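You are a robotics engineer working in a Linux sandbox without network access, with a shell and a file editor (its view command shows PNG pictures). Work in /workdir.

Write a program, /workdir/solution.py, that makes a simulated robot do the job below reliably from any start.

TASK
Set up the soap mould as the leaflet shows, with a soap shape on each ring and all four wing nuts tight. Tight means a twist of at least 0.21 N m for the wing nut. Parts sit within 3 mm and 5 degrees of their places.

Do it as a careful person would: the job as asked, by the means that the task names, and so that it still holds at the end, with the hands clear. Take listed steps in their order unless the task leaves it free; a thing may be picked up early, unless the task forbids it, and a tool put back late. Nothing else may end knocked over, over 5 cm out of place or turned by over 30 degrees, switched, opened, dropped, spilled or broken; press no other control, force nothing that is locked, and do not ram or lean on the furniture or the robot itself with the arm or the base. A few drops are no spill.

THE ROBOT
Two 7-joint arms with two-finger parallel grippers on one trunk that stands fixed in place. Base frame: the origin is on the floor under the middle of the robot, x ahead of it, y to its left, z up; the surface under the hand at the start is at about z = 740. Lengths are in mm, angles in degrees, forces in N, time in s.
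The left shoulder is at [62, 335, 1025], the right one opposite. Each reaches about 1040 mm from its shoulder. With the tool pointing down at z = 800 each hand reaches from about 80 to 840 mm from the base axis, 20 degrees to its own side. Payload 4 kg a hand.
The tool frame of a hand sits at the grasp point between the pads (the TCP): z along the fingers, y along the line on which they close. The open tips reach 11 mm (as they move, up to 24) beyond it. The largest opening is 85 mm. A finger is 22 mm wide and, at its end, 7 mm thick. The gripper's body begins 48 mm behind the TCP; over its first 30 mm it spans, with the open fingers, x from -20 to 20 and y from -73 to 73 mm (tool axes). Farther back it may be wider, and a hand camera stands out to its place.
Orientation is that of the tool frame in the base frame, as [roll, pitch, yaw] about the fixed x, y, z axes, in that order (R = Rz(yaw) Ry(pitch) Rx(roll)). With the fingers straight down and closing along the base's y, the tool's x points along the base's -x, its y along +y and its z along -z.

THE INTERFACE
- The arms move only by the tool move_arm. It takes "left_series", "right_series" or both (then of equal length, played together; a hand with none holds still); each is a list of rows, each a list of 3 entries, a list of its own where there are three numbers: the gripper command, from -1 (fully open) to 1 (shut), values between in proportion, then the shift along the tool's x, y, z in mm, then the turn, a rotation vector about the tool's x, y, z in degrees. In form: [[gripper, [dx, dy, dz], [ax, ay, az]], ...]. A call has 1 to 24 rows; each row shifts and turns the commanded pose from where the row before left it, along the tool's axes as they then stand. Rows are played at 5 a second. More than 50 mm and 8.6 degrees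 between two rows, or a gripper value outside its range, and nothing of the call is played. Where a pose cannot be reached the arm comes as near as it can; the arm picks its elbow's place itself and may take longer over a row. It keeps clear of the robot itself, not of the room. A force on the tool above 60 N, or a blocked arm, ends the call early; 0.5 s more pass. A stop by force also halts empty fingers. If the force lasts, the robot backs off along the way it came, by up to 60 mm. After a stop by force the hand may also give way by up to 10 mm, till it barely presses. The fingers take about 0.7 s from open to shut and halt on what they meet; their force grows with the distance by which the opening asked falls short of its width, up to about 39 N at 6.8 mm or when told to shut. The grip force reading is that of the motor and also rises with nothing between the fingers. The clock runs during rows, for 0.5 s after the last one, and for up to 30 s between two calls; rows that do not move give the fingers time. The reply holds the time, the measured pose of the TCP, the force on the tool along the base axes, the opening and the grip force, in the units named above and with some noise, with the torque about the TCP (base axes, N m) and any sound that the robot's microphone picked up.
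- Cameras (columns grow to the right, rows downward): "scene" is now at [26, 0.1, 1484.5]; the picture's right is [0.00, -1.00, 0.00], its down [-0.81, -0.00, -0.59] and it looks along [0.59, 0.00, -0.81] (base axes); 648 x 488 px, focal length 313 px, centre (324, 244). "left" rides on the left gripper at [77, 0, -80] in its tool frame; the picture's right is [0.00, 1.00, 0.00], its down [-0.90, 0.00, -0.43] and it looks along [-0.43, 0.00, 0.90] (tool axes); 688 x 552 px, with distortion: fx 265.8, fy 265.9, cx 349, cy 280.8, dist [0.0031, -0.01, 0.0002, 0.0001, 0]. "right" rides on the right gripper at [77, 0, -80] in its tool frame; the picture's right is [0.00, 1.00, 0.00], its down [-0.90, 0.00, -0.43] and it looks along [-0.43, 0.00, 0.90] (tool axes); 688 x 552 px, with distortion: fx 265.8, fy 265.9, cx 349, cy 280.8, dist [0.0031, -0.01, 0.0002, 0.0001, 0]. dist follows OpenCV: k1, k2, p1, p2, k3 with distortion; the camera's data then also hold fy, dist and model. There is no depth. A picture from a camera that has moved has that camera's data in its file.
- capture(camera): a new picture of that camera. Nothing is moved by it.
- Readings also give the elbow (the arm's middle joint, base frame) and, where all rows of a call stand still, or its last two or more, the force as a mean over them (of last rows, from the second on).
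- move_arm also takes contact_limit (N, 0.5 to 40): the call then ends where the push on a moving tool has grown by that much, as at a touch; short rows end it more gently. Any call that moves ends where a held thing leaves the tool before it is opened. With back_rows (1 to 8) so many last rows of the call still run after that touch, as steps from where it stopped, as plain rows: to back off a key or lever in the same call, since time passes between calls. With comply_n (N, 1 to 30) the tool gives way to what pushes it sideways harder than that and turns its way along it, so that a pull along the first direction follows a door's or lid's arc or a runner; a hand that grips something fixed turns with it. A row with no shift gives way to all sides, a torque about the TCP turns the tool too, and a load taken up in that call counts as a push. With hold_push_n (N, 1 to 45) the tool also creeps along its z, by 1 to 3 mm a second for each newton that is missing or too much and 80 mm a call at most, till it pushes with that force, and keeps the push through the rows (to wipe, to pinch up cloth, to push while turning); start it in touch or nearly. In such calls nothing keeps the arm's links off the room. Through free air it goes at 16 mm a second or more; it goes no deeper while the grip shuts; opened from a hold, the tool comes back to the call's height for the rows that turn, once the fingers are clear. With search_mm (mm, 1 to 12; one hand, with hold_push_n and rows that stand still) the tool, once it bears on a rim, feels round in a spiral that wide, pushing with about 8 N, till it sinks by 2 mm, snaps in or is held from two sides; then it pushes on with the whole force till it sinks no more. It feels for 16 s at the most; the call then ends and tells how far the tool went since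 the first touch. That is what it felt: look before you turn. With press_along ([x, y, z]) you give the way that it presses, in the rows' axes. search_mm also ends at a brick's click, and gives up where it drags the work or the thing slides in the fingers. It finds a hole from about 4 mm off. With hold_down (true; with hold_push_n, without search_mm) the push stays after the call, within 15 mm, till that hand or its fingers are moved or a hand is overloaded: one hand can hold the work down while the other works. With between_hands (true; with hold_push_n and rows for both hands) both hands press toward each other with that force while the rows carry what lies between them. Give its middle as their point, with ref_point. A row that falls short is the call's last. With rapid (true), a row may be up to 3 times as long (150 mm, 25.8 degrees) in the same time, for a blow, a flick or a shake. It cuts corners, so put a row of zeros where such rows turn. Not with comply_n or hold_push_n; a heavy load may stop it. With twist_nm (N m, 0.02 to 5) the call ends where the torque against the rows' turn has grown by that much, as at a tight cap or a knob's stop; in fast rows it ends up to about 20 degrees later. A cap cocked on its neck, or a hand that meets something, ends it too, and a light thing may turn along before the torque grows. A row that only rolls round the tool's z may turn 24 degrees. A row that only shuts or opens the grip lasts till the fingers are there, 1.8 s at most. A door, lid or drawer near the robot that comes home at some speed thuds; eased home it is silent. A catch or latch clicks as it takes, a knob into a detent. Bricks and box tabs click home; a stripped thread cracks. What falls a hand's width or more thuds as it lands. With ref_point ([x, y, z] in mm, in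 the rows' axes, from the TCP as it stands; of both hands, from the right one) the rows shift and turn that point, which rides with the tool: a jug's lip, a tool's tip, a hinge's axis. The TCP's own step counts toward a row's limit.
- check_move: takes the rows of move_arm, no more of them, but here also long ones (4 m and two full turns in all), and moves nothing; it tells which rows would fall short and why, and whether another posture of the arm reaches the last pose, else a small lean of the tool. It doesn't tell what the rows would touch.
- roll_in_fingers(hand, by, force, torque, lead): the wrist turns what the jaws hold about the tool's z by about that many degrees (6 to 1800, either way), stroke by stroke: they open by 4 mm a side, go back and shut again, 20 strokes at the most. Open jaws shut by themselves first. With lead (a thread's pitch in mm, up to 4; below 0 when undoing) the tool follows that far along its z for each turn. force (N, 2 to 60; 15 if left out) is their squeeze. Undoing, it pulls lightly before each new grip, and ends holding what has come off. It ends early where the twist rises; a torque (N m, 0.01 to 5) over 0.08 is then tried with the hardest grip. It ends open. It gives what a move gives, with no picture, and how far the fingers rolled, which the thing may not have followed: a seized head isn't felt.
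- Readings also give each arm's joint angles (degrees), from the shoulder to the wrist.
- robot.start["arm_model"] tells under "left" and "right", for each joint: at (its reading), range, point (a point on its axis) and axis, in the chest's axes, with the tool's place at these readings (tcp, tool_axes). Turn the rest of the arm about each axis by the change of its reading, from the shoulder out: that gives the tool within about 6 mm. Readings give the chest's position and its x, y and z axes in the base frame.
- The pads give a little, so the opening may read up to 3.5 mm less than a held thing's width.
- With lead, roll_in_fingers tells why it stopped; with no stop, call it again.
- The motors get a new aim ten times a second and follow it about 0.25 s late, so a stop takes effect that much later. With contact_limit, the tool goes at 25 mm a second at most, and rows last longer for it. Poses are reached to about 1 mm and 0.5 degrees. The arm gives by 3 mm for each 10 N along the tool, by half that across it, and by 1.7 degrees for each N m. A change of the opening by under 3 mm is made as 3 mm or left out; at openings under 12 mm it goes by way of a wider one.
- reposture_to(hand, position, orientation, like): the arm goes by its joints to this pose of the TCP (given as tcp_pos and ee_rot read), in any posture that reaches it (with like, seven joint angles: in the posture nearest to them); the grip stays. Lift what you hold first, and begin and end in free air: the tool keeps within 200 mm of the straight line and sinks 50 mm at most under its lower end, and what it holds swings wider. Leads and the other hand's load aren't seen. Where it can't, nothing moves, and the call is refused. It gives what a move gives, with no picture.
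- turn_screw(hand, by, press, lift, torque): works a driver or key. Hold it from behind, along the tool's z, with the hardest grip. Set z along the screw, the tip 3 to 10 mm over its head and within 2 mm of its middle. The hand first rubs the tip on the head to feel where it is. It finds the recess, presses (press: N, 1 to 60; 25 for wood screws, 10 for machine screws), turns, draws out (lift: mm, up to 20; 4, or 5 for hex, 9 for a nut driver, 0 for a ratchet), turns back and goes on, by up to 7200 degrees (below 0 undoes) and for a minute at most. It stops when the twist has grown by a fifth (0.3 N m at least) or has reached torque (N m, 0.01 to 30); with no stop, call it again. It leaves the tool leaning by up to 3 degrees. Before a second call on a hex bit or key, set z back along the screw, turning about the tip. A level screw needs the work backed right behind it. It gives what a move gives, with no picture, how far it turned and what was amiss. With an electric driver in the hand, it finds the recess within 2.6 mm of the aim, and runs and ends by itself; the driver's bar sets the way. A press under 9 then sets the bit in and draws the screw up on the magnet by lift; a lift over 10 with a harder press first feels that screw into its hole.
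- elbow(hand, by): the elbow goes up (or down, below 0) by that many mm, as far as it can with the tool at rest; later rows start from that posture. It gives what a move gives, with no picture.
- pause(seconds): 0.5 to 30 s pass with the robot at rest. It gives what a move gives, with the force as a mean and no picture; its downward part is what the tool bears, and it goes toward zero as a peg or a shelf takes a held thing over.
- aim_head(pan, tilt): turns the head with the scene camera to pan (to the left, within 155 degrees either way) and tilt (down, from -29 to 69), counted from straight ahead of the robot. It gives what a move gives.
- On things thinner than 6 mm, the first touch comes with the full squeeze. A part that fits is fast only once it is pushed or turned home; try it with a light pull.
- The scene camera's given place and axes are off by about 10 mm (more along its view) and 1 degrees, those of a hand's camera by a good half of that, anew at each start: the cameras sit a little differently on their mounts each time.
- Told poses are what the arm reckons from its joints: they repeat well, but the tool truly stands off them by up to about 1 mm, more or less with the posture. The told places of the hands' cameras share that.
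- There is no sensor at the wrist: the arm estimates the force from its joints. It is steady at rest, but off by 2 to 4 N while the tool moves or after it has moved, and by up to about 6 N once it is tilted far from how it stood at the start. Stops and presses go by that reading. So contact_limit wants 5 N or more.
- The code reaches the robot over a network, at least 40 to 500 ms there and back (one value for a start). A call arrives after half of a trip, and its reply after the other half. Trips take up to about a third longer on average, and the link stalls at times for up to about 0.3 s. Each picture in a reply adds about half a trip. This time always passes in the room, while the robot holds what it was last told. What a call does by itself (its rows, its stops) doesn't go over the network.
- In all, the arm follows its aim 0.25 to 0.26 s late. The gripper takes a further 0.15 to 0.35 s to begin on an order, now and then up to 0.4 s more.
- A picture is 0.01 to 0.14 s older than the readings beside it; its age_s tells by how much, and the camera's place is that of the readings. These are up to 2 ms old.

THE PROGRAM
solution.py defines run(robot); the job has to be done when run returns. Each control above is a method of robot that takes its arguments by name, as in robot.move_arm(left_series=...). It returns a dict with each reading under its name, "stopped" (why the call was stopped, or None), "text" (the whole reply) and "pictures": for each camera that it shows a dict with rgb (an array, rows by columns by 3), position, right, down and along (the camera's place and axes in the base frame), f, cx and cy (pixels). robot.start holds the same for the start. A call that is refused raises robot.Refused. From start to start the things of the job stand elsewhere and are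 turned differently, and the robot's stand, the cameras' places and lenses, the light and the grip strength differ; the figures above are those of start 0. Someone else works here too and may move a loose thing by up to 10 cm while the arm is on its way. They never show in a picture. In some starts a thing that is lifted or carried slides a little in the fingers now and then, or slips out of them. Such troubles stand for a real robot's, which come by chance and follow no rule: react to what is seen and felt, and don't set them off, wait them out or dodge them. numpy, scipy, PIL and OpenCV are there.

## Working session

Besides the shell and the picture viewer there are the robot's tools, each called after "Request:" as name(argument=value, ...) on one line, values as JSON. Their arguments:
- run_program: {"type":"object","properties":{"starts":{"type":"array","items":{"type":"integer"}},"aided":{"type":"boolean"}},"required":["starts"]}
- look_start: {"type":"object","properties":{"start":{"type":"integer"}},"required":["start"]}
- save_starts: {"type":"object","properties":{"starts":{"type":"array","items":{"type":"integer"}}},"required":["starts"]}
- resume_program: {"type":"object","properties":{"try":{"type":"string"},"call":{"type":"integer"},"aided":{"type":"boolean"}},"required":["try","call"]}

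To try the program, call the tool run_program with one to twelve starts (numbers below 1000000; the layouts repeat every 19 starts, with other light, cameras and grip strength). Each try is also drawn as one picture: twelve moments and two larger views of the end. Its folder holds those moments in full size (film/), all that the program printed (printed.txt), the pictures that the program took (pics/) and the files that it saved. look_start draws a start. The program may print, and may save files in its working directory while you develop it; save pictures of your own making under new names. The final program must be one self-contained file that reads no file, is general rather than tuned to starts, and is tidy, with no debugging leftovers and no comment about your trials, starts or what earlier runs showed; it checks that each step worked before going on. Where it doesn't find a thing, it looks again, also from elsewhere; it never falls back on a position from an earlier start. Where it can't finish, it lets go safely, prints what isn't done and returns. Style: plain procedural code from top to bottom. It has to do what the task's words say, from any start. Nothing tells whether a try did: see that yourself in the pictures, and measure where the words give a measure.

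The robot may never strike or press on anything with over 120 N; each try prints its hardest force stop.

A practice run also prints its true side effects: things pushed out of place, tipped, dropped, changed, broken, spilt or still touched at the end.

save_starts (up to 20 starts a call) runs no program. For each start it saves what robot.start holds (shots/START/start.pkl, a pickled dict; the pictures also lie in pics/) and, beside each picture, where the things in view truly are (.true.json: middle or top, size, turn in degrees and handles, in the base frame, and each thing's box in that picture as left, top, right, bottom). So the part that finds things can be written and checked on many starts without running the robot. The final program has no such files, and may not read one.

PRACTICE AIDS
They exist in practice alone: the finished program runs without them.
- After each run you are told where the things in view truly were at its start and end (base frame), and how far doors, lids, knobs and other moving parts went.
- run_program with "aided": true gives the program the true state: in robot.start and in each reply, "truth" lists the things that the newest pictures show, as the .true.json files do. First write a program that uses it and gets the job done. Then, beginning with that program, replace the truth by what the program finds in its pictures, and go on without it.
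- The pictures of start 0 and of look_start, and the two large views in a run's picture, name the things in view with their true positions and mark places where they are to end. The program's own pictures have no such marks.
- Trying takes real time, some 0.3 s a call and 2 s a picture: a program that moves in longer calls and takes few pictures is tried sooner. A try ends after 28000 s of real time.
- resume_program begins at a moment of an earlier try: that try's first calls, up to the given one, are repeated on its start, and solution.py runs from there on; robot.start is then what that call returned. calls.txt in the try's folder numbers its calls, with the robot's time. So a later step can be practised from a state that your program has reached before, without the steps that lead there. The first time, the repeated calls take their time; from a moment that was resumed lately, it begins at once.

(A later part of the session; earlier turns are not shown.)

```bash
cd /workdir; cat src/d_survey.py src/e_grip.py
```

```text
# ---------------------------------------------------------------- getting to know the table

KIT = {'long wall': 2, 'clamp bar': 2, 'end wall': 2, 'long divider': 1, 'cross divider': 2,
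       'heart': 2, 'flower': 2, 'star': 2, 'wing nut': 4}
WHOLE_TABLE = ((530, 0), (370, 720))
PLAN, PLAN_SCALE = np.array([101.4, 45.2]), 0.324    # where on the leaflet its plan is, and how large
# Two rounds of looks over the table for each hand: the camera's x and y, its azimuth and its lean.
TOURS = {'left': ([(400, 580, 90, 5), (450, 330, 90, 5), (380, 130, 90, 0)],
                  [(600, 560, 60, 5), (600, 300, 0, 0), (330, 330, 140, 5)]),
         'right': ([(380, -230, 90, -15), (450, -200, 90, 5), (450, 20, 90, 5)],
                   [(600, -250, 60, -10), (600, -60, 0, 0), (350, -200, 140, 5)])}
CAMERA = np.array([77.0, 0, -80])


def wake(robot):
    start = robot.start
    chest = frame(start['chest position'])
    chest[:3, :3] = np.array(start['chest axes']).T
    things.clear()
    for hand in HANDS:
        model = start['arm_model'][hand]
        arms[hand] = dict(model=model, chest=chest, shoulder=apply(chest, model['point'][1]), grip=-1.0,
                          calibrated=False, parked=True)
    note(start)
    room['wall'] = min(arms['right']['shoulder'][1] - 105, start['right_elbow'][1] - 65)
    for hand in HANDS:
        arms[hand]['mount'] = inverse(arms[hand]['tool']) @ camera_pose(start['pictures'][hand])
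    for hand in HANDS[::-1]:
        straighten(robot, hand, rest_pose(hand))


def with_camera_at(position, azimuth, lean=0.0):
    pose = tool_frame(STILL, azimuth, lean)
    return shifted(pose, position - apply(pose, CAMERA))


def look_from(robot, hand, position, azimuth=90.0, lean=5.0):
    """A picture with the camera at this position, or as near to it as the arm easily gets."""
    pose = with_camera_at(position, azimuth, lean)
    for _ in range(15):
        if posture(hand, pose)[1] > 5:
            break
        pull = np.array([450 - pose[0, 3], SIDE[hand] * 200 - pose[1, 3], 0])
        pose = shifted(pose, 20 * pull / max(np.linalg.norm(pull), 20))
    travel(robot, hand, pose)
    return look(robot, hand)


def look_over_table(robot, hand, tour):
    return [look_from(robot, hand, (x, y, TABLE + 370), azimuth, lean) for x, y, azimuth, lean in TOURS[hand][tour]]


def look_around(robot, centre):
    hand = 'left' if centre[1] > 0 else 'right'
    spots = [np.clip(centre + (aside, 30), (350, -230), (670, 600)) for aside in (50, -50)]
    return [look_from(robot, hand, (*spot, TABLE + 350)) for spot in spots]


def find_leaflet(robot):
    """The place at which a leaning sheet is brightest against what lies around it."""
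    for pan, tilt in ((0, 48), (12, 42), (-12, 42)):
        note(robot.aim_head(pan=pan, tilt=tilt))
        view = look_from_head(robot)
        bright = np.log(cv2.GaussianBlur(view['rgb'].min(2), (0, 0), 1.0) + 6)
        rims = [rectangle(210 + margin, 148.5 + margin) + (0, 148.5) for margin in (-7, 9)]
        rims = on_sheet([np.linspace(rim, np.roll(rim, -1, 0), 14)[1:-1].reshape(-1, 2) for rim in rims])
        best = (0, (800, 0), 0)
        for step, count, turn in ((10, 36, 3), (2, 6, 0.7)):
            offsets = np.arange(-count, count + 1) * step
            feet = np.stack(np.meshgrid(best[1][0] + offsets, best[1][1] + offsets, TABLE), -1).reshape(-1, 3)
            for yaw in best[2] + turn * np.arange(-10, 11):
                inside, outside = (sample(bright, project(view, feet[:, None] + apply(frame(yaw=yaw), rim)))
                                   for rim in rims)
                scores = (np.clip(inside - outside, -0.3, 0.3) * (outside > 2.5)).mean(1) / 0.3
                best = max(best, (scores.max(), tuple(feet[scores.argmax()]), yaw))
        if best[0] > 0.5:
            return thing('leaflet', frame(*best[1:]))
    raise Trouble('the leaflet is not to be seen')


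def find_base(views, centre, span):
    for _, pose in sightings('base', views, others(*mould()), centre, span, 3):
        nearest = min(views, key=lambda view: apart(view['pose'], pose))
        heights = TABLE + np.array([0] if arms[nearest['hand']]['calibrated'] else [0, -12, 12])
        for turn in (0, 90):
            support, base = measure('base', pose @ frame(yaw=turn), [nearest], [], heights, 25)
            if support > 0.5:
                return thing('base', raised(base['pose'], TABLE - base['pose'][2, 3]))


def base_from_camera(view, pose):
    """The base's pose in the camera's frame as this picture alone shows it, or None."""
    results = []
    for height in (0, -12, 12):
        body = thing('base', raised(pose, height))
        sweep([view], [body], [], 25, 3)
        results.append((fit([view], [body], [], (10, 10, 10, 3, 3, 3), (12, 8, 8, 5, 3, 2, 1.5)), body))
    support, body = max(results, key=lambda result: result[0])
    print('      base from camera %.2f' % support)  # dev
    return inverse(view['pose']) @ body['pose'] if support > 0.62 else None


def calibrate(robot, hand, base, views):
    """Adds views of the base from all sides, and finds from them how the camera sits on the hand.
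    False if they do not agree."""
    arm, middle = arms[hand], apply(base['pose'], (0, 0, FLOOR))
    for turn, aside, height in ((90, 70, 220), (90, -70, 240), (0, 60, 210), (-90, -50, 230)):
        azimuth = bearing(hand, tool_frame(middle, 0)) + turn
        views.append(look_from(robot, hand, middle + apply(frame(yaw=azimuth), (50, aside, height)), azimuth))
    marks = np.c_[rectangle(130, 100), np.full(4, FLOOR)]
    for least in (2, 3):
        seen = [(view['tool'], base_from_camera(view, base['pose'])) for view in views[-4:]]
        seen = [(tool, apply(pose, marks)) for tool, pose in seen if pose is not None]

        def misfit(x):
            place, mount = apply(frame((x[6], x[7], TABLE), x[8]), marks), twisted(arm['mount'], x[:6])
            misses = [(apply(tool @ mount, points) - place).ravel() for tool, points in seen]
            return np.concatenate(misses + [x[:3] / 50])

        result = least_squares(misfit, np.r_[np.zeros(6), base['pose'][:2, 3], yaw_of(base['pose'])])
        print('      %s camera calibrated to %.2f mm' % (hand, result.fun.std()))  # dev
        if len(seen) < least or result.fun.std() > 2:
            return False
        base['pose'] = frame((*result.x[6:8], TABLE), result.x[8])
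        arm.update(mount=twisted(arm['mount'], result.x[:6]), calibrated=True)
        for view in views:
            view['pose'] = view['tool'] @ arm['mount']
            view['clear'] = clear_of_hand(view)
    return True


def look_and_calibrate(robot, hand):
    """Views of this hand's half of the table and of the base, with the camera calibrated on them."""
    for tour in (0, 1, 0):
        views = look_over_table(robot, hand, tour)
        seen = None if all_of('base') and tour == 0 else find_base(views, *WHOLE_TABLE)
        if seen:
            things[:] = others(*all_of('base')) + [seen]
        if all_of('base') and calibrate(robot, hand, all_of('base')[0], views):
            return views
    raise Trouble('the %s camera does not show the mould base well enough' % hand)


def missing():
    return [kind for kind, count in KIT.items() if len(all_of(kind)) < count]


def find_missing(views, centre, span):
    """Adds to what is known the missing parts that show in this stretch of the table."""
    for kind in missing():
        count, found = KIT[kind] - len(all_of(kind)), []
        for score, pose in sightings(kind, views, things, centre, span, count + 3):
            if score > 0.12 and sum(support > 0.7 for support, _ in found) < count:
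                found.append(measure(kind, pose, views, things))
                report('found %.2f' % score, *found[-1])  # dev
        for support, body in sorted(found, key=lambda result: -result[0]):
            if support > 0.55 and kind in missing() and all(apart(body['pose'], t['pose']) > 15 for t in all_of(kind)):
                things.append(body)


def survey(robot):
    leaflet = find_leaflet(robot)
    things.append(leaflet)
    views = look_and_calibrate(robot, 'left') + look_and_calibrate(robot, 'right')
    sweep(views, [leaflet], [], 25, 3)
    fit(views, [leaflet], [], ON_TABLE)
    find_missing(views, *WHOLE_TABLE)
    places = np.array([t['pose'][:2, 3] for t in things])
    room.update(wall=min(room['wall'], places[:, 1].min() - 90), table=(places.min(0), places.max(0)))
    things.extend(thing('rack', raised(t['pose'], TABLE - t['pose'][2, 3])) for t in all_of('long divider'))


def find_mould_anew(robot):
    base = all_of('base')[0]
    views = look_around(robot, base['pose'][:2, 3])
    sweep(views, mould(), [], 15, 3)
    if fit(views, mould(), [], ON_TABLE) < 0.55:
        seen = find_base(views, base['pose'][:2, 3], (150, 150))
        if seen:
            turn = wrap(yaw_of(seen['pose']) - yaw_of(base['pose']), 180)
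            move_bodies(mould(), np.r_[seen['pose'][:3, 3] - base['pose'][:3, 3], 0, 0, np.radians(turn)])
        if fit(views, mould(), [], ON_TABLE) < 0.5:
            raise Trouble('the mould is not to be found')


def take_stock(robot, kind, centre):
    """Sets right what is known round this spot, then looks over the whole table while a part of this kind is missing."""
    views = look_around(robot, centre)
    for body in loose(*KIT):
        if np.linalg.norm(body['pose'][:2, 3] - centre) < 130:
            support, seen = measure(body['kind'], body['pose'], views, others(body))
            report('stock', support, seen)  # dev
            body['pose'] = seen['pose']
            if support < 0.55:
                things[:] = others(body)
    find_missing(views, centre, (170, 170))
    for tour, hand in product((0, 1), HANDS):
        if kind in missing():
            find_missing(look_over_table(robot, hand, tour), *WHOLE_TABLE)


def read_plan(view, sheet):
    """The places of the soaps in the leaflet's plan, or None."""
    xs, ys = np.arange(-150, 150, 1.5), np.arange(-120, 120, 1.5)
    pixels = project(view, apply(sheet, on_sheet(PLAN + PLAN_SCALE * np.dstack(np.meshgrid(xs, ys)))))
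    shapes = []
    for kind in SOAPS:
        scene = sample(likeness(view, PARTS[kind]['colour']) * view['clear'], pixels).astype(np.float32)
        scores = np.array([cv2.filter2D(scene, -1, stencil(kind, yaw, 1.5)) for yaw in (0, 180)])
        for _ in range(2):
            turned, row, column = np.unravel_index(scores.argmax(), scores.shape)
            if scores.max() < 0.3:
                return None
            shapes.append((kind, xs[column], ys[row], 180 * turned))
            scores[:, np.hypot(*np.meshgrid(xs - xs[column], ys - ys[row])) < 35] = 0
    spots = np.array([shape[1:3] for shape in shapes])
    misses = np.linalg.norm((spots - spots.mean(0))[:, None] - RINGS, axis=2)
    if misses.min(0).max() > 20:
        return None
    return [(kind, frame((*RINGS[ring], LINER), yaw)) for (kind, _, _, yaw), ring in zip(shapes, misses.argmin(1))]


def read_leaflet(robot):
    sheet = all_of('leaflet')[0]['pose']
    spot = frame(apply(sheet, on_sheet(PLAN)), yaw_of(sheet))
    options = [(hand, with_camera_at(apply(spot, (-back, side * 30, 170)), yaw_of(sheet) + side * 90))
               for back in (90, 130) for hand in HANDS for side in (1, -1)]
    for hand, pose in sorted(options, key=lambda option: -min(posture(*option)[1], 25))[:3]:
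        travel(robot, hand, pose)
        plan = read_plan(look(robot, hand), sheet)
        if plan:
            return plan
    raise Trouble('the leaflet cannot be read')




# ---------------------------------------------------------------- choosing a grip

# The sides that the camera may be on, how far the fingers may sit toward it, and how high their tips may be.
GRIPS = {'long wall': ((0, 180), (10,), (4, 12, 22)), 'end wall': ((0, 180), (0,), (10, 14, 22)),
         'long divider': ((0, 180), (0,), (10, 14, 22)), 'cross divider': ((0, 180), (22,), (10, 14, 22)),
         'heart': (range(0, 360, 90), (0,), (4, 9)), 'star': (range(0, 360, 36), (0,), (4, 9)),
         'flower': (range(30, 390, 60), (0,), (4, 9)), 'clamp bar': ((0, 180), (0,), (3,)),
         'wing nut': ((0, 180, 90, 270, 20, 160, 200, 340), (0, 5, -5), (3,))}
LEANS = (0, 12, -12, 24, -20, 34, -30)
SPARE = 9.0         # how much wider than the part the fingers open
HOVER = 90.0


def grip_on(kind, turn, offset, tips, lean):
    """The tool's pose in the part's frame, and the part's width between the pads."""
    across = PARTS[kind]['top'] @ frame(yaw=turn)[:2, 1]
    if kind == 'wing nut' and abs(wrap(turn, 180)) < 30:
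        across = np.array([-HUB, HUB]) / 2
    slant = np.radians(lean)
    reach = finger_tip(np.ptp(across))
    position = (offset - (reach - 12) * np.sin(slant), (across.max() + across.min()) / 2,
                tips + reach * np.cos(slant) + 11 * abs(np.sin(slant)))
    return frame(yaw=turn) @ tool_frame(position, 0, lean), np.ptp(across)


def clearance(tool, opening, bodies):
    """How far the hand, with its camera and wrist, keeps from these bodies. Room in height counts double."""
    boxes = np.vstack([hand_boxes(opening), WRIST_BOXES])
    points = apply(tool, np.vstack([
        np.stack(np.meshgrid(*[np.linspace(box[k], box[k + 3], 5) for k in range(3)]), -1).reshape(-1, 3)
        for box in boxes]))
    gap = np.inf
    for body in bodies:
        if apart(body['pose'], tool) < 400:
            local, bulk = apply(inverse(body['pose']), points)[:, None], PARTS[body['kind']]['bulk']
            gap = min(gap, (np.maximum(bulk[:, :3] - local, local - bulk[:, 3:]) * (1, 1, 2)).max(2).min())
    return gap


def footprint(hand, joints, tool):
    """Points under the forearm and the hand."""
    return np.vstack([np.linspace(elbow(hand, joints), wrist(tool), 6), tool[:3, 3]])[:, :2]


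def ease(hand, tool, opening, bodies, other_arm=None):
    """How well this hand can work at this pose; below 0 it cannot."""
    joints, margin = posture(hand, tool)
    margin = min(margin, posture(hand, raised(tool, HOVER + 30))[1]) - 4
    if margin < 0:
        return margin
    other_arm = np.array([REST[OTHER[hand]][:2]]) if other_arm is None else other_arm
    gap = np.linalg.norm(footprint(hand, joints, tool)[:, None] - other_arm, axis=2).min() - 230
    gap = min(gap, clearance(tool, opening, bodies), off_wall(tool),
              elbow(hand, joints)[1] - room['wall'] - ELBOW_ROOM)
    if gap < 0.5:
        return gap - 0.5
    toward_back = 0.15 * max(0, apply(tool, CAMERA)[0] - 800)
    across = 0.06 * max(0, -SIDE[hand] * tool[1, 3] - 60)
    return max(1, min(margin, 20) + 3 * min(gap, 7) + 10 - toward_back - across)


def grips_for(body, bodies):
    """The grips that reach the part where it is, in groups from the plainest on."""
    turns, offsets, heights = GRIPS[body['kind']]
    for offset, lean, tips in product(offsets, LEANS, heights):
        group = []
        for hand, turn in product(HANDS, turns):
            hold, width = grip_on(body['kind'], turn, offset, tips, lean)
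            taking = ease(hand, body['pose'] @ hold, width + SPARE, bodies)
            merit = 4 * (not arms[hand]['parked']) - 1.2 * abs(lean) - 2 * (tips - heights[0] + abs(offset - offsets[0]))
            if taking > 0:
                group.append(dict(hand=hand, hold=hold, width=width, tips=tips, taking=taking, merit=merit))
        yield group


def best_grip(groups, goals, bodies):
    """The grip that also suits one of these goals best, or None."""
    best = None
    for group in groups:
        for grip, goal in product(group, goals):
            setting = ease(grip['hand'], goal @ grip['hold'], grip['width'] + 6, bodies)
            score = grip['merit'] + grip['taking'] + setting + min(grip['taking'], setting)
            if setting > 0 and (not best or score > best['score']):
                best = dict(grip, score=score, goal=goal)
        if best and best['score'] > 125:
            break
    return best


def choose_grip(body, goals):
    return best_grip(grips_for(body, others(body)), goals, others(body))


def free_spots(body):
    """Poses on the table, among the other things, with room for this part; those in easy reach first."""
    top = PARTS[body['kind']]['top']
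    outline = np.linspace(top, np.roll(top, -1, 0), 8).reshape(-1, 2)
    spots = [frame((x, y, TABLE), yaw) for x in range(300, 700, 40) for y in range(-360, 440, 40)
             for yaw in range(0, 360, 45)]
    points = np.array([apply(spot, np.c_[outline, np.zeros(len(outline))]) for spot in spots])
    free = ((points[..., :2] > room['table'][0]) & (points[..., :2] < room['table'][1])).all((1, 2))
    for other in others(body):
        local, bulk = apply(inverse(other['pose']), points)[..., None, :2], PARTS[other['kind']]['bulk']
        free &= np.maximum(bulk[:, :2] - local, local - bulk[:, 3:5]).max(3).min((1, 2)) > 35
    return sorted(compress(spots, free), key=lambda spot: np.hypot(spot[0, 3] - 450, spot[1, 3]))


def choose_relay(body, goals):
    """A grip that takes the part to a free spot from which it can get to its goal, or None."""
    groups = list(grips_for(body, others(body)))
    for spot in free_spots(body)[:240:3]:
        grip = best_grip(groups, [spot], others(body))
        onward = grip and best_grip(grips_for(dict(body, pose=spot), others(body)), goals, others(body))
        if onward and onward['score'] > 60:
            return grip
```

```bash
cd /workdir; cat src/f_handle.py src/g_nuts.py src/z_run.py
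```

```text
# ---------------------------------------------------------------- taking and setting parts

def lower(robot, hand, depth):
    """Goes straight down, till the hand meets something."""
    return move(robot, hand, raised(arms[hand]['tool'], -depth), 2.5, contact_limit=8)


def release(robot, hand):
    if arms[hand]['grip'] == 1:
        set_grip(robot, hand, arms[hand]['width'] + 7)
    move(robot, hand, raised(arms[hand]['tool'], np.clip(CARRY + 60 - arms[hand]['tool'][2, 3], 0, HOVER)), 15)
    set_grip(robot, hand, 85)


def line_up(robot, hand, body, goal):
    """Brings the held part's underside to this pose. The joints stick against small turns, so
    a tilt is left as it is, and a turn is made by way of a larger one."""
    for _ in range(6):
        now = arms[hand]['tool'] @ body['held']
        shift, turn = goal[:3, 3] - now[:3, 3], wrap(yaw_of(goal) - yaw_of(now))
        askew = abs(np.radians(turn)) * size_of(body['kind']) > 0.28
        if not askew and np.hypot(*shift[:2]) < 0.4 and abs(shift[2]) < 1.5:
            break
        shift[:2] *= 0.7
        turns = (np.sign(turn) * -1.0, 0.7 * turn) if askew else (0,)
        follow(robot, hand, [twisted(now, np.r_[shift, 0, 0, np.radians(by)]) @ inverse(body['held']) for by in turns])
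    print('      line up', _, shift.round(2), round(turn, 2))  # dev


def watch(robot, hand, target):
    """Posts this hand's camera to see an upright plate from the side. False if there is no room."""
    busy = arms[OTHER[hand]]
    other_arm, options = footprint(OTHER[hand], busy['joints'], busy['tool']), []
    for direction, (reach, lean) in product(range(0, 360, 15), ((350, -15), (370, -28))):
        broadside = abs(np.sin(np.radians(direction - yaw_of(target))))
        pose = with_camera_at(apply(frame(target[:3, 3], direction), (reach, 0, 240)), direction, lean)
        if broadside > 0.45 and SIDE[hand] * (pose[1, 3] - target[1, 3]) > 0 and pose[0, 3] > 230:
            score = ease(hand, pose, 85, things, other_arm)
            if score > 25:
                options.append((score + 15 * broadside, pose))
    if options:
        arms[hand]['parked'] = False
        if not glide(robot, hand, way_to(hand, max(options, key=lambda option: option[0])[1])):
            return True
        print('      WATCH FAILED')  # dev
    park(robot, hand)
    return False


def side_view(robot, hand, held):
    """A picture from the watching hand, its pose set right by the mould in it; none if that does not show."""
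    view, seen = look(robot, hand), [dict(t) for t in mould()]
    sweep([view], seen, [held], 5, 1)
    support = fit([view], seen, [held], (5, 5, 2, 0.2, 0.2, 3))
    print('      side view %.2f' % support, twist_between(all_of('base')[0]['pose'], seen[0]['pose'])[:3].round(1))  # dev
    view['pose'] = all_of('base')[0]['pose'] @ inverse(seen[0]['pose']) @ view['pose']
    return [view] if support > 0.45 else []


def measure_in_hand(views, body):
    """Updates how the part sits in the fingers, and tells how well it is seen there. The hand's own
    camera, whose view comes first, tells little of its height and tilt."""
    tool, results = views[0]['tool'], []
    trials = [(0, 0, (1, 1, 0, 0, 0, 1) if len(views) == 1 else (3, 1, 3, 0, 3, 1))]
    if len(views) > 1 or body['kind'] not in RACKED:
        trials += [(shift, turn, (3, 1, 3, 0, 3, 1)) for shift, turn in ((8, 6), (14, 22), (24, 8))]
    for shift, turn, slack in trials:
        seen = thing(body['kind'], tool @ body['held'])
        if shift:
            sweep(views[-1:], [seen], others(body), shift, turn, tool[:, [2, 0, 1, 3]])
        fit(views, [seen], others(body), slack, (5, 3, 2, 1.5, 1.5), tool)
        support = np.mean([fit([view], [dict(seen)], others(body), np.zeros(6), (1.5,)) for view in views])
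        results.append((support - 0.06 * (shift > 0) - 0.005 * apart(seen['pose'], tool @ body['held']), seen))
    print('      trials', [round(float(r[0]), 2) for r in results])  # dev
    support, seen = max(results, key=lambda result: result[0])
    body.update(pose=seen['pose'], held=inverse(tool) @ seen['pose'])
    return support


def take(robot, body, grip):
    """Grips and lifts the part. False if it is found to lie otherwise than the grip was chosen for."""
    hand, hold, kind = grip['hand'], grip['hold'], body['kind']
    travel(robot, hand, raised(body['pose'] @ hold, HOVER))
    support, seen = measure(kind, body['pose'], [look(robot, hand)], others(body))
    report('hover', support, seen)  # dev
    if support < 0.5:
        raise Trouble('the %s is not where it was' % kind)
    change, body['pose'] = distance(body['pose'], seen['pose'], 60), seen['pose']
    if change > 8:
        return False
    arms[hand]['grip'] = grip_for(grip['width'] + SPARE)
    above = PARTS[kind]['bulk'][:, 5].max() - grip['tips'] + 14
    check(move(robot, hand, raised(body['pose'] @ hold, above), 15))
    support = fit([look(robot, hand)], [body], others(body), (1, 1, 0, 0, 0, 1))
    report('near', support, body)  # dev
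    if support < 0.45:
        raise Trouble('the %s is not where it was' % kind)
    move(robot, hand, raised(body['pose'] @ hold, above - 6))
    if move(robot, hand, body['pose'] @ hold, 4, contact_limit=8):
        raise Trouble('the fingers met something beside the %s' % kind)
    opening = arms[hand]['width']
    set_grip(robot, hand, 0)
    print('      width', arms[hand]['width'], round(grip['width'], 1))  # dev
    if abs(arms[hand]['width'] - grip['width']) > 2.5:
        set_grip(robot, hand, opening)
        raise Trouble('the %s is not square in the fingers' % kind)
    body.update(held=inverse(hold), taken_from=body['pose'])
    arms[hand]['load'] = body
    if move(robot, hand, raised(arms[hand]['tool'], 20), 7):
        raise Trouble('the %s did not come up' % kind)
    return True


def set_down(robot, hand, body, spot):
    travel(robot, hand, raised(spot @ inverse(body['held']), 45))
    line_up(robot, hand, body, raised(spot, 18))
    lower(robot, hand, 20)
    release(robot, hand)
    body['pose'] = spot


def see_held(robot, hand, body, watched):
    """Measures the mould and the held part in fresh pictures."""
    view, before = look(robot, hand), body['held']
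    body['pose'] = view['tool'] @ body['held']
    seen = fit([view], mould(), [body], ON_MOULD)
    if seen < 0.45:
        raise Trouble('the mould is not where it was')
    held = measure_in_hand([view] + (side_view(robot, OTHER[hand], body) if watched else []), body)
    slid = twist_between(before, body['held'])  # dev
    print('      held %.2f mould %.2f slid' % (held, seen), slid[:3].round(1), np.degrees(slid[3:]).round(1))  # dev
    report('      ', held, body)  # dev
    if held < 0.4:
        raise Trouble('the %s is not to be seen in the fingers' % body['kind'])
    return view


def aim(robot, hand, body, anchor, place, height, watched):
    """Brings the held part level and this high over its place, as the cameras see it."""
    for _ in range(6):
        view = see_held(robot, hand, body, watched)
        if anchor['kind'] == 'stud':
            was = anchor['pose']  # dev
            support = fit([view], [anchor], [body], (1.5, 1.5, 0, 0, 0, 0))
            print('      stud %.2f' % support, twist_between(was, anchor['pose'])[:2].round(1))  # dev
        goal = raised(anchor['pose'] @ place, height)
        error = twist_between(body['pose'], goal)
        print('      off', error[:3].round(1), np.degrees(error[3:]).round(1))  # dev
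        if np.linalg.norm(error[:3]) < 4 and np.linalg.norm(error[3:5]) * max(size_of(body['kind']), 55) < 3:
            return
        if move(robot, hand, goal @ inverse(body['held']), 5, contact_limit=10):
            check(move(robot, hand, raised(arms[hand]['tool'], 10)))
    raise Trouble('the %s cannot be held still over its place' % body['kind'])


def wiggle(robot, hand, size):
    """Sinks slowly while swaying along and across the part, so that an end that has caught slips in."""
    start = arms[hand]['tool']
    phases = np.linspace(0, 2 * np.pi, 25)[1:]
    shifts = np.c_[0.8 * size * np.sin(2 * phases), size * np.sin(3 * phases), -phases]
    poses = [shifted(start, shift) for shift in apply(frame(yaw=yaw_of(start)), shifts)]
    stopped = follow(robot, hand, poses, contact_limit=12)
    if stopped:
        move(robot, hand, raised(start, arms[hand]['tool'][2, 3] - start[2, 3] + 1))
    print('      wiggle', size, (arms[hand]['tool'][:3, 3] - start[:3, 3]).round(1), bool(stopped), arms[hand]['force'])  # dev


def feel_home(robot, hand, body, goal, entry):
    """Lowers the held part to its place. False if it stays caught on the way."""
    arm, home = arms[hand], (goal @ inverse(body['held']))[2, 3]
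    line_up(robot, hand, body, raised(goal, entry + 5))
    for height, size in ((entry - 2, 1.5), (-3, 1.5), (-3, 2.2), (-3, 3), (-3, 0)):
        lower(robot, hand, arm['tool'][2, 3] - home - height)
        print('      lowered to %.1f' % (arm['tool'][2, 3] - home), arm['force'])  # dev
        if arm['tool'][2, 3] - home < (20 if body['kind'] in SOAPS else min(5, entry / 2 - 0.5)):
            return True
        if size and body['kind'] not in SOAPS:
            wiggle(robot, hand, size)
    return False


def misses(body, goal):
    """How far the part, as last measured, is beside its goal, over it at its higher end, and turned."""
    miss = twist_between(goal, body['pose'])
    print('      miss', body['kind'], miss[:3].round(1), np.degrees(miss[3:]).round(1))  # dev
    return np.array([np.hypot(*miss[:2]), miss[2] + np.hypot(*miss[3:5]) * size_of(body['kind']),
                     0 if body['kind'] == 'wing nut' else np.degrees(abs(miss[5]))])


def see_standing(robot, hand, body, anchor, place):
    """Measures the mould, and the part at the height of its place. Tells how well it is seen there."""
    view = look(robot, hand)
    body['pose'] = anchor['pose'] @ place
    fit([view], mould(), [body], ON_MOULD)
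    body['pose'] = anchor['pose'] @ place
    if body['kind'] == 'wing nut':
        body['pose'] = measure('wing nut', body['pose'], [view], mould(), shift=3)[1]['pose']
    elif body['kind'] in SOAPS:
        sweep([view], [body], mould(), 8, 8)
    support = fit([view], [body], mould(), (2, 2, 0, 0, 0, 2))
    report('standing', support, body)  # dev
    return support


def centre_soap(robot, hand, body, anchor, place):
    """Shifts a held soap that stands on the liner till it is seen in the middle of its ring."""
    for _ in range(4):
        if see_standing(robot, hand, body, anchor, place) < 0.45:
            return False
        if all(misses(body, anchor['pose'] @ place) < (1.1, 1, 2)):
            break
        body['held'] = inverse(arms[hand]['tool']) @ body['pose']
        move(robot, hand, raised(arms[hand]['tool'], 5))
        line_up(robot, hand, body, raised(anchor['pose'] @ place, 4))
        lower(robot, hand, 6.5)
    return True


def went_home(robot, hand, body, anchor, place, entry, watched):
    """One try at bringing the held part down on its place."""
    aim(robot, hand, body, anchor, place, entry + (25 if body['kind'] == 'wing nut' else 5), watched)
    if not feel_home(robot, hand, body, anchor['pose'] @ place, entry):
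        return False
    if body['kind'] in SOAPS:
        return centre_soap(robot, hand, body, anchor, place)
    if watched:
        see_held(robot, hand, body, watched)
    return not watched or all(misses(body, anchor['pose'] @ place) < (4, 7, 4))


def put(robot, body, grip, anchor, entry):
    """Sets the held part on its place. entry: how far over that its underside first meets the mould."""
    hand, kind, place = grip['hand'], body['kind'], inverse(anchor['pose']) @ grip['goal']
    high = max(entry + 40, TABLE + STUD_TOP + 35 - grip['goal'][2, 3])
    travel(robot, hand, raised(grip['goal'] @ inverse(body['held']), high))
    watched = not is_small(kind) and watch(robot, OTHER[hand], raised(grip['goal'], entry + 20))
    for _ in range(3):
        if went_home(robot, hand, body, anchor, place, entry, watched):
            break
        depth = (anchor['pose'] @ place @ inverse(body['held']))[2, 3] + entry + 25 - arms[hand]['tool'][2, 3]
        check(move(robot, hand, raised(arms[hand]['tool'], depth), 6))
    else:
        raise Trouble('the %s does not go home' % kind)
    release(robot, hand)
    if see_standing(robot, hand, body, anchor, place) < 0.45 or any(misses(body, anchor['pose'] @ place) > (2.4, 1, 4)):
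        raise Trouble('the %s has not stayed in its place' % kind)
    body.update(placed=True, place=inverse(all_of('base')[0]['pose']) @ anchor['pose'] @ place)
    if kind != 'wing nut':
        body['pose'] = anchor['pose'] @ place


def free_hands(robot):
    """Puts back what a hand holds, and draws the hands up."""
    for hand in HANDS:
        if holding(hand):
            body = arms[hand]['load']
            set_down(robot, hand, body, body['taken_from'])
        elif arms[hand]['grip'] > -1:
            release(robot, hand)


def recover(robot, kind, body):
    """Frees the hands, and finds the mould and the part again."""
    lost = [arms[hand]['tool'] for hand in HANDS if arms[hand]['grip'] == 1 and not holding(hand)]
    free_hands(robot)
    find_mould_anew(robot)
    take_stock(robot, kind, (lost[0] if lost else (body or all_of('base')[0])['pose'])[:2, 3])


def set_part(robot, kind, anchor, place, entry):
    """Sets a part of this kind on a place given in the anchor's frame."""
    turns = range(0, 360, 45 if kind == 'wing nut' else PARTS[kind]['period'])
    for _ in range(8):
        body = None
        try:
            goals = [anchor['pose'] @ place @ frame(yaw=turn) for turn in turns]
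            at_hand = [t for t in loose(kind) if apart(t['pose'], goals[0]) < 25] or loose(kind)
            options = [(grip, t) for t in at_hand for grip in [choose_grip(t, goals)] if grip]
            relays = [] if options else [(grip, t) for t in at_hand for grip in [choose_relay(t, goals)] if grip]
            if not options + relays:
                raise Trouble('no %s is within reach' % kind)
            grip, body = max(options + relays, key=lambda option: option[0]['score'])
            print(kind, grip['hand'], round(grip['score']), 'RELAY' if relays else '')  # dev
            if take(robot, body, grip):
                if options:
                    return put(robot, body, grip, anchor, entry)
                set_down(robot, grip['hand'], body, grip['goal'])
        except Trouble as trouble:
            print('Trying again: %s.' % trouble)
            recover(robot, kind, body)
    raise Trouble('a %s cannot be set' % kind)


# ---------------------------------------------------------------- tightening the nuts

TIGHT = 0.5         # N m: over twice what is asked, as the arm reads a twist only roughly
WIDE = 44.0         # an opening that clears a nut's wings
PITCH = 1.0


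def wound(hand):
    """How far the hand is turned clockwise from having its camera away from the shoulder."""
    return SIDE[hand] * present_turn(hand)


def nut_grip(hand, nut, turn):
    """The tool's pose on the nut's hub, wound this far."""
    spot = (*nut['pose'][:2, 3], TABLE + CLAMP_TOP + 4 + finger_tip(HUB))
    return tool_frame(spot, bearing(hand, tool_frame(spot, 0)) - turn)


def spun(hand, by, height):
    """The way of a clockwise turn about the fingers that ends at this height."""
    start = arms[hand]['tool']
    return steps_to(start, twisted(start, (0, 0, height - start[2, 3], 0, 0, -np.radians(by))), -by)


def snug(robot, hand):
    """Turns on in small steps while the nut resists. True once it resists with the twist wanted."""
    twists = []
    while wound(hand) < 160 and len(twists) < 18 and (len(twists) < 4 or np.mean(twists[-3:]) > 0.15):
        play(robot, hand, [[STILL, [0.0, 0.0, 4.0]], [STILL, STILL], [STILL, STILL]])
        twists.append(arms[hand]['twist'])
        if len(twists) > 1 and np.mean(twists[-2:]) > TIGHT:
            print('      snug', twists)  # dev
            return True
    print('      not snug', twists)  # dev
    return False


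def run_down(robot, hand, nut):
    """Turns the nut between the open fingers by half turns. True once it is tight."""
    height = arms[hand]['tool'][2, 3]
    for _ in range(24):
        set_grip(robot, hand, 0)
        if abs(arms[hand]['width'] - HUB) > 3:
            print('      hub width', arms[hand]['width'])  # dev
            return False
        start = wound(hand)
        resists = follow(robot, hand, spun(hand, np.clip(80 - start, 30, 180), height - 1.5), twist_nm=0.35)
        nut['sunk'] += PITCH * (wound(hand) - start) / 360
        print('      stroke', _, round(wound(hand)), arms[hand]['twist'], arms[hand]['force'], bool(resists), arms[hand]['joints'][2])  # dev
        if resists and snug(robot, hand):
            return True
        if wound(hand) > 10:
            set_grip(robot, hand, WIDE)
            check(glide(robot, hand, spun(hand, -180, height)))
    return False


def see_nut(robot, hand, nut):
    """Measures the mould and the nut on its stud."""
    travel(robot, hand, raised(nut_grip(hand, nut, -90), 50))
    view = look(robot, hand)
    if fit([view], mould(), [], ON_MOULD) < 0.45:
        raise Trouble('the mould is not where it was')
    height = TABLE + max(THREAD - nut['sunk'], CLAMP_TOP)
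    support, seen = measure('wing nut', nut['pose'], [view], others(nut), [height], 2)
    report('on stud', support, seen)  # dev
    if support < 0.5:
        raise Trouble('a wing nut is not to be seen on its stud')
    nut['pose'] = seen['pose']


def tighten(robot, nut):
    around = loose(*KIT) + all_of('leaflet')
    hand = max(HANDS, key=lambda hand: min(ease(hand, nut_grip(hand, nut, turn), WIDE, around)
                                           for turn in range(-100, 141, 30)))
    nut['sunk'] = 0.0
    for _ in range(4):
        try:
            see_nut(robot, hand, nut)
            grip = nut_grip(hand, nut, wrap(yaw_of(nut_grip(hand, nut, -70)) - yaw_of(nut['pose']), 180) - 70)
            arms[hand]['grip'] = grip_for(WIDE)
            travel(robot, hand, raised(grip, 25))
            check(move(robot, hand, grip, 4, contact_limit=8))
            if not run_down(robot, hand, nut):
                raise Trouble('a wing nut does not get tight')
            if nut['sunk'] < THREAD - CLAMP_TOP - 2:
                raise Trouble('a wing nut binds before it is down')
            set_grip(robot, hand, WIDE)
            release(robot, hand)
            nut['tight'] = True
            return see_nut(robot, hand, nut)
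        except Trouble as trouble:
            print('Trying again: %s.' % trouble)
            set_grip(robot, hand, WIDE)
            release(robot, hand)
            find_mould_anew(robot)
    raise Trouble('a wing nut cannot be tightened')


# ---------------------------------------------------------------- the job

def inspect(robot):
    """Looks the mould over from two sides. What is not in its place counts as loose again."""
    base = all_of('base')[0]
    find_mould_anew(robot)
    hand = 'left' if base['pose'][1, 3] > 0 else 'right'
    views = [look_from(robot, hand, apply(base['pose'], (aside, 30, 250))) for aside in (45, -45)]
    fit(views, mould(), [], ON_MOULD)
    for body in [t for t in all_of(*KIT) if t['placed'] and t['kind'] != 'wing nut']:
        seen = thing(body['kind'], base['pose'] @ body['place'])
        support = fit(views, [seen], others(body), (2, 2, 0, 0, 0, 2))
        print('      inspect %.2f' % support)  # dev
        if support < 0.35 or any(misses(seen, base['pose'] @ body['place']) > (2.8, 1, 4.7)):
            body['placed'] = False


def set_soaps(robot, plan):
    """Sets a soap on each ring that lacks one, till the mould is seen to be right."""
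    base = all_of('base')[0]
    for _ in range(3):
        for kind, place in plan:
            if not any(t['placed'] and apart(t['place'], place) < 5 for t in all_of(kind)):
                set_part(robot, kind, base, place, 45)
        inspect(robot)
        if not loose(*SOAPS):
            return


def assemble(robot):
    survey(robot)
    plan = read_leaflet(robot)
    base = all_of('base')[0]
    for y, yaw in ((-90, 0), (90, 180)):
        set_part(robot, 'long wall', base, frame((0, y, FLOOR), yaw), STUD_TOP - FLOOR)
    for x, yaw in ((97, 90), (-97, -90)):
        set_part(robot, 'end wall', base, frame((x, 0, FLOOR), yaw), 40)
    set_part(robot, 'long divider', base, frame((0, 0, LINER)), 40)
    for x in (31, -31):
        set_part(robot, 'cross divider', base, frame((x, 0, LINER), 90), 40)
    set_soaps(robot, plan)
    for x in (112, -112):
        set_part(robot, 'clamp bar', base, frame((x, 0, RIM), 90), STUD_TOP - RIM)
    things.extend(thing('stud', base['pose'] @ frame((x, y, CLAMP_TOP)), placed=True) for x, y in STUDS)
    for stud in all_of('stud'):
        set_part(robot, 'wing nut', stud, frame((0, 0, THREAD - CLAMP_TOP)), STUD_TOP - THREAD)
    for nut in all_of('wing nut'):
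        tighten(robot, nut)
    set_soaps(robot, plan)


def left_undone():
    unset = {kind: count - sum(t['placed'] for t in all_of(kind)) for kind, count in KIT.items()}
    slack = KIT['wing nut'] - sum('tight' in nut for nut in all_of('wing nut'))
    return ['%d x %s to set' % (count, kind) for kind, count in unset.items() if count] + (
        ['%d x wing nut to tighten' % slack] if slack else [])


def run(robot):
    for stage in (wake, assemble, free_hands, park_both):
        try:
            stage(robot)
        except (Trouble, robot.Refused) as trouble:
            print('Giving up: %s.' % trouble)
    undone = left_undone()
    print('Not done: %s.' % ', '.join(undone) if undone else 'Done: the mould is set up and its nuts are tight.')
```

```bash
cd /workdir; cat dev/harness.py; cat dev/build.sh; cat dev/ed.py; cat dev/replay.py; cat dev/state.py
```

```text
# ======== dev harness
import pickle as _pickle, time as _time, os as _os, traceback as _tb
class _Rec:
    def __init__(self, robot, replay=None, n=0):
        self.r=robot; self.Refused=robot.Refused; self.log=[]; self.old=[]
        self.start=robot.start
        if replay:
            L=[]
            with open(replay,'rb') as f:
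                try:
                    while True: L.append(_pickle.load(f))
                except EOFError: pass
            self.start=L[0]; self.old=L[1:n+1]
        self.f=open('log.pkl','wb'); _pickle.dump(self.start,self.f); self.n=0
    def __getattr__(self,name):
        def call(**kw):
            self.n+=1
            if self.old:
                m,k,rep=self.old.pop(0)
                assert m==name,(self.n,m,name)
                if not self.old: print('==== live after call',self.n)
            else:
                try: rep=getattr(self.r,name)(**kw)
                except self.Refused as e: rep=('refused',str(e))
            _pickle.dump((name,kw,{k:v for k,v in rep.items() if k!='pictures' or name=='capture'} if isinstance(rep,dict) else rep),self.f); self.f.flush()
            if isinstance(rep,dict) and rep.get('truth'):
                for t in rep['truth']: pass
                TRUTH[:]=list(rep['truth'])+[t for t in TRUTH if not any(t['name']==u['name'] and np.linalg.norm(np.subtract(t['centre'],u['centre']))<15 for u in rep['truth'])]
            if isinstance(rep,tuple): print('  #',self.n,name,'REFUSED',rep[1]); raise self.Refused(rep[1])
            if (rep.get('stopped') and 'as much as was asked' not in rep['stopped']) or VERBOSE:
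                h=kw.get('hand') or ('left' if 'left_series' in kw else 'right')
                if name!='capture' and not self.old: print('  #',self.n,name,h,{k:v for k,v in kw.items() if 'series' not in k and k not in('hand','like','press_along')},'t',rep['t'],rep[h+'_tcp_pos'],rep[h+'_ee_rot'],'w',rep[h+'_grip_width'],'F',rep[h+'_wrist_force'],'M',rep[h+'_wrist_torque'],(rep['stopped'] or '')[:110],[l[:150] for l in rep['text'].split('\n') if not l.startswith(('t:','left_','right_','chest','head','stopped','left joints','right joints'))])
            return rep
        return call
VERBOSE=False; REPLAY=None; NCALL=0
_run=run
def run(robot):
    np.set_printoptions(suppress=True,linewidth=200)
    import io,contextlib,sys
    f=open('debug.txt','w',buffering=1); rec=_Rec(robot,REPLAY,NCALL)
    try:
        with contextlib.redirect_stdout(f):
            try: _run(rec)
            except Exception: _tb.print_exc(file=f)
    finally:
        f.close(); L=open('debug.txt').read().split('\n')
        print('\n'.join(l[:150] for l in L if l[:6] in ('Trying','Not do','Done: ','Traceb','Giving') or 'Error' in l or 'Trouble' in l or 'SHORT' in l or 'FAILED' in l or 'RELAY' in l)[-900:])
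TRUTH=[]
def report(what,support,body):
    k={'base':'mould base','heart':'soap heart','star':'soap star','flower':'soap flower'}.get(body['kind'],body['kind'])
    h={'base':41.5,'wing nut':9}.get(body['kind'],PARTS[body['kind']]['height']/2)
    p=apply(body['pose'],(0,0,h)); y=yaw_of(body['pose']); txt=''
    c=[t for t in TRUTH if t['name']==k and (k!='wing nut' or np.linalg.norm(np.array(t['centre'])-p)<20)]
    if c:
        t=min(c,key=lambda t:np.linalg.norm(np.array(t['centre'])-p))
        txt='err %s %.1f tilt %.1f/%d'%((p-t['centre']).round(1),wrap(y-t['yaw'],PARTS[body['kind']]['period']),np.degrees(np.arccos(min(1,body['pose'][2,2]))),t['tilt'])
    print('      %s %s %.2f'%(what,body['kind'],support),txt or 'at %s %.1f'%(p.round(1),y))
_look=look
def look(robot,hand):
    import sys,copy
    v=_look(robot,hand); f=sys._getframe(1)
    body=f.f_locals.get('body') or f.f_locals.get('held') or f.f_locals.get('nut')
    rec=dict(n=robot.n,caller=f.f_code.co_name,above=f.f_back.f_code.co_name,view={k:v[k] for k in v if k not in('rgb','light','clear')},things=things,arms=arms,room=room,truth=TRUTH,body=body if isinstance(body,dict) else None)
    with open(SNAP,'ab') as o: _pickle.dump(rec,o)
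    return v
SNAP='snap.pkl'
def load_state(robot,run,n):
    a,t=_pickle.load(open('/workdir/runs/%s/state%d.pkl'%(run,n),'rb'))
    arms.update(a); things[:]=t; note(robot.start)
#!/bin/bash
# build.sh [final | dev [extra python lines]]
cd /workdir
cat src/[a-z]_*.py > dev/main.py
if [ "$1" = final ]; then grep -v "# dev$" dev/main.py > solution.py; else cat dev/main.py dev/harness.py > solution.py; echo "$2" >> solution.py; fi
python3 -c "import ast;ast.parse(open('solution.py').read())"
def sub(fn,a,b,cnt=1):
    s=open(fn).read(); assert s.count(a)>=1,(fn,a); open(fn,'w').write(s.replace(a,b) if cnt==0 else s.replace(a,b,cnt))
def between(fn,a,b,new):
    s=open(fn).read(); i=s.index(a); j=s.index(b,i) if b else len(s); open(fn,'w').write(s[:i]+new+s[j:])
A,B,C,D,E_,F,G,Z=['/workdir/src/'+n+'.py' for n in 'a_parts b_arms c_see d_survey e_grip f_handle g_nuts z_run'.split()]
import sys,pickle,os; sys.path.insert(0,'/workdir/dev')
import numpy as np, cv2
np.set_printoptions(suppress=True,linewidth=200,precision=2)
def read(run):
    L=[]
    with open(f'/workdir/runs/{run}/log.pkl','rb') as f:
        try:
            while True: L.append(pickle.load(f))
        except EOFError: pass
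    return L
class End(BaseException): pass
class Fake:
    class Refused(Exception): pass
    def __init__(s,run,stop=10**9): s.L=read(run); s.start=s.L[0]; s.n=0; s.stop=stop
    def __getattr__(s,name):
        def call(**kw):
            s.n+=1
            if s.n>=len(s.L) or s.n>s.stop: raise End()
            m,k,rep=s.L[s.n]
            assert m==name,(s.n,m,name)
            if isinstance(rep,tuple): raise s.Refused(rep[1])
            if rep.get('truth'): S.TRUTH[:]=list(rep['truth'])+[t for t in S.TRUTH if not any(t['name']==u['name'] and np.linalg.norm(np.subtract(t['centre'],u['centre']))<15 for u in rep['truth'])]
            return rep
        return call
import importlib.util
def module(path='/workdir/solution.py'):
    global S
    sp=importlib.util.spec_from_file_location('S',path); S=importlib.util.module_from_spec(sp); sp.loader.exec_module(S); return S
def overlay(S,view,bodies,blockers=(),sc=2,crop=None,hand=False):
    im=cv2.resize(view['rgb'][...,::-1].astype(np.uint8),None,fx=sc,fy=sc,interpolation=cv2.INTER_CUBIC)
    for b in bodies:
        if S.PARTS[b['kind']]['edges'] is None: continue
        t=S.trace(view,[b],[o for o in list(bodies)+list(blockers) if o is not b],2)
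        if t:
            off,st=S.nearest_edges(t,2)[:2]
            for p,o,s_ in zip(t['pixels'],off,st):
                cv2.circle(im,tuple((((p+0.5)*sc-0.5)*16).astype(int).tolist()),12,(0,255,0) if abs(o)<0.8 and s_>0.3 else (0,0,255),-1,cv2.LINE_AA,4)
    if hand:
        m=cv2.resize(view['clear'],None,fx=sc,fy=sc,interpolation=cv2.INTER_NEAREST)
        cv2.drawContours(im,cv2.findContours(m,cv2.RETR_LIST,cv2.CHAIN_APPROX_SIMPLE)[0],-1,(255,255,0),1)
    if crop: im=im[crop[1]*sc:crop[3]*sc,crop[0]*sc:crop[2]*sc]
    return im
class Snaps:
    """Looks of a run: s[i] is a record; s.view(S,i) sets S's state to that moment and gives the view."""
    def __init__(s,run):
        s.R=[]
        with open(f'/workdir/runs/{run}/snap.pkl','rb') as f:
            try:
                while True: s.R.append(pickle.load(f))
            except EOFError: pass
        s.L=read(run)
    def index(s,n): return [r['n'] for r in s.R].index(n)
    def set(s,S,i):
        import copy
        r=copy.deepcopy(s.R[i]); S.arms.update(r['arms']); S.things[:]=r['things']; S.room.update(r['room']); S.TRUTH[:]=r['truth']; return r
    def view(s,S,i):
        r=s.R[i]; v=dict(r['view']); keep=dict(S.arms); S.arms.update(r['arms'])
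        v['rgb']=s.L[r['n']][2]['pictures'][v['hand']]['rgb'].astype(np.float32)
        v['light']=cv2.GaussianBlur((v['rgb']/255)**2.2,(0,0),0.7); v['clear']=S.clear_of_hand(v); S.arms.update(keep); return v
NAME={'base':'mould base','heart':'soap heart','star':'soap star','flower':'soap flower'}
def true_of(S,body):
    h={'base':41.5,'wing nut':9}.get(body['kind'],S.PARTS[body['kind']]['height']/2); p=S.apply(body['pose'],(0,0,h))
    c=[t for t in S.TRUTH if t['name']==NAME.get(body['kind'],body['kind'])]
    if not c: return None
    t=min(c,key=lambda t:np.linalg.norm(np.array(t['centre'])-p))
    return dict(t,err=p-t['centre'],yaw_err=S.wrap(S.yaw_of(body['pose'])-t['yaw'],S.PARTS[body['kind']]['period']))
# state.py RUN call : replays the run's own program up to that call and saves what it knew
import sys,copy,io,contextlib; sys.path.insert(0,'/workdir/dev')
from replay import *
run,n=sys.argv[1],int(sys.argv[2])
S=module('/workdir/runs/%s/solution.py'%run)
r=Fake(run,n)
with contextlib.redirect_stdout(io.StringIO()):
    try: S._run(r)
    except BaseException as e: print('end',repr(e),file=sys.stderr)
pickle.dump((S.arms,S.things),open('/workdir/runs/%s/state%d.pkl'%(run,n),'wb'))
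print(r.n,[(t['kind'],t['placed']) for t in S.things])
```

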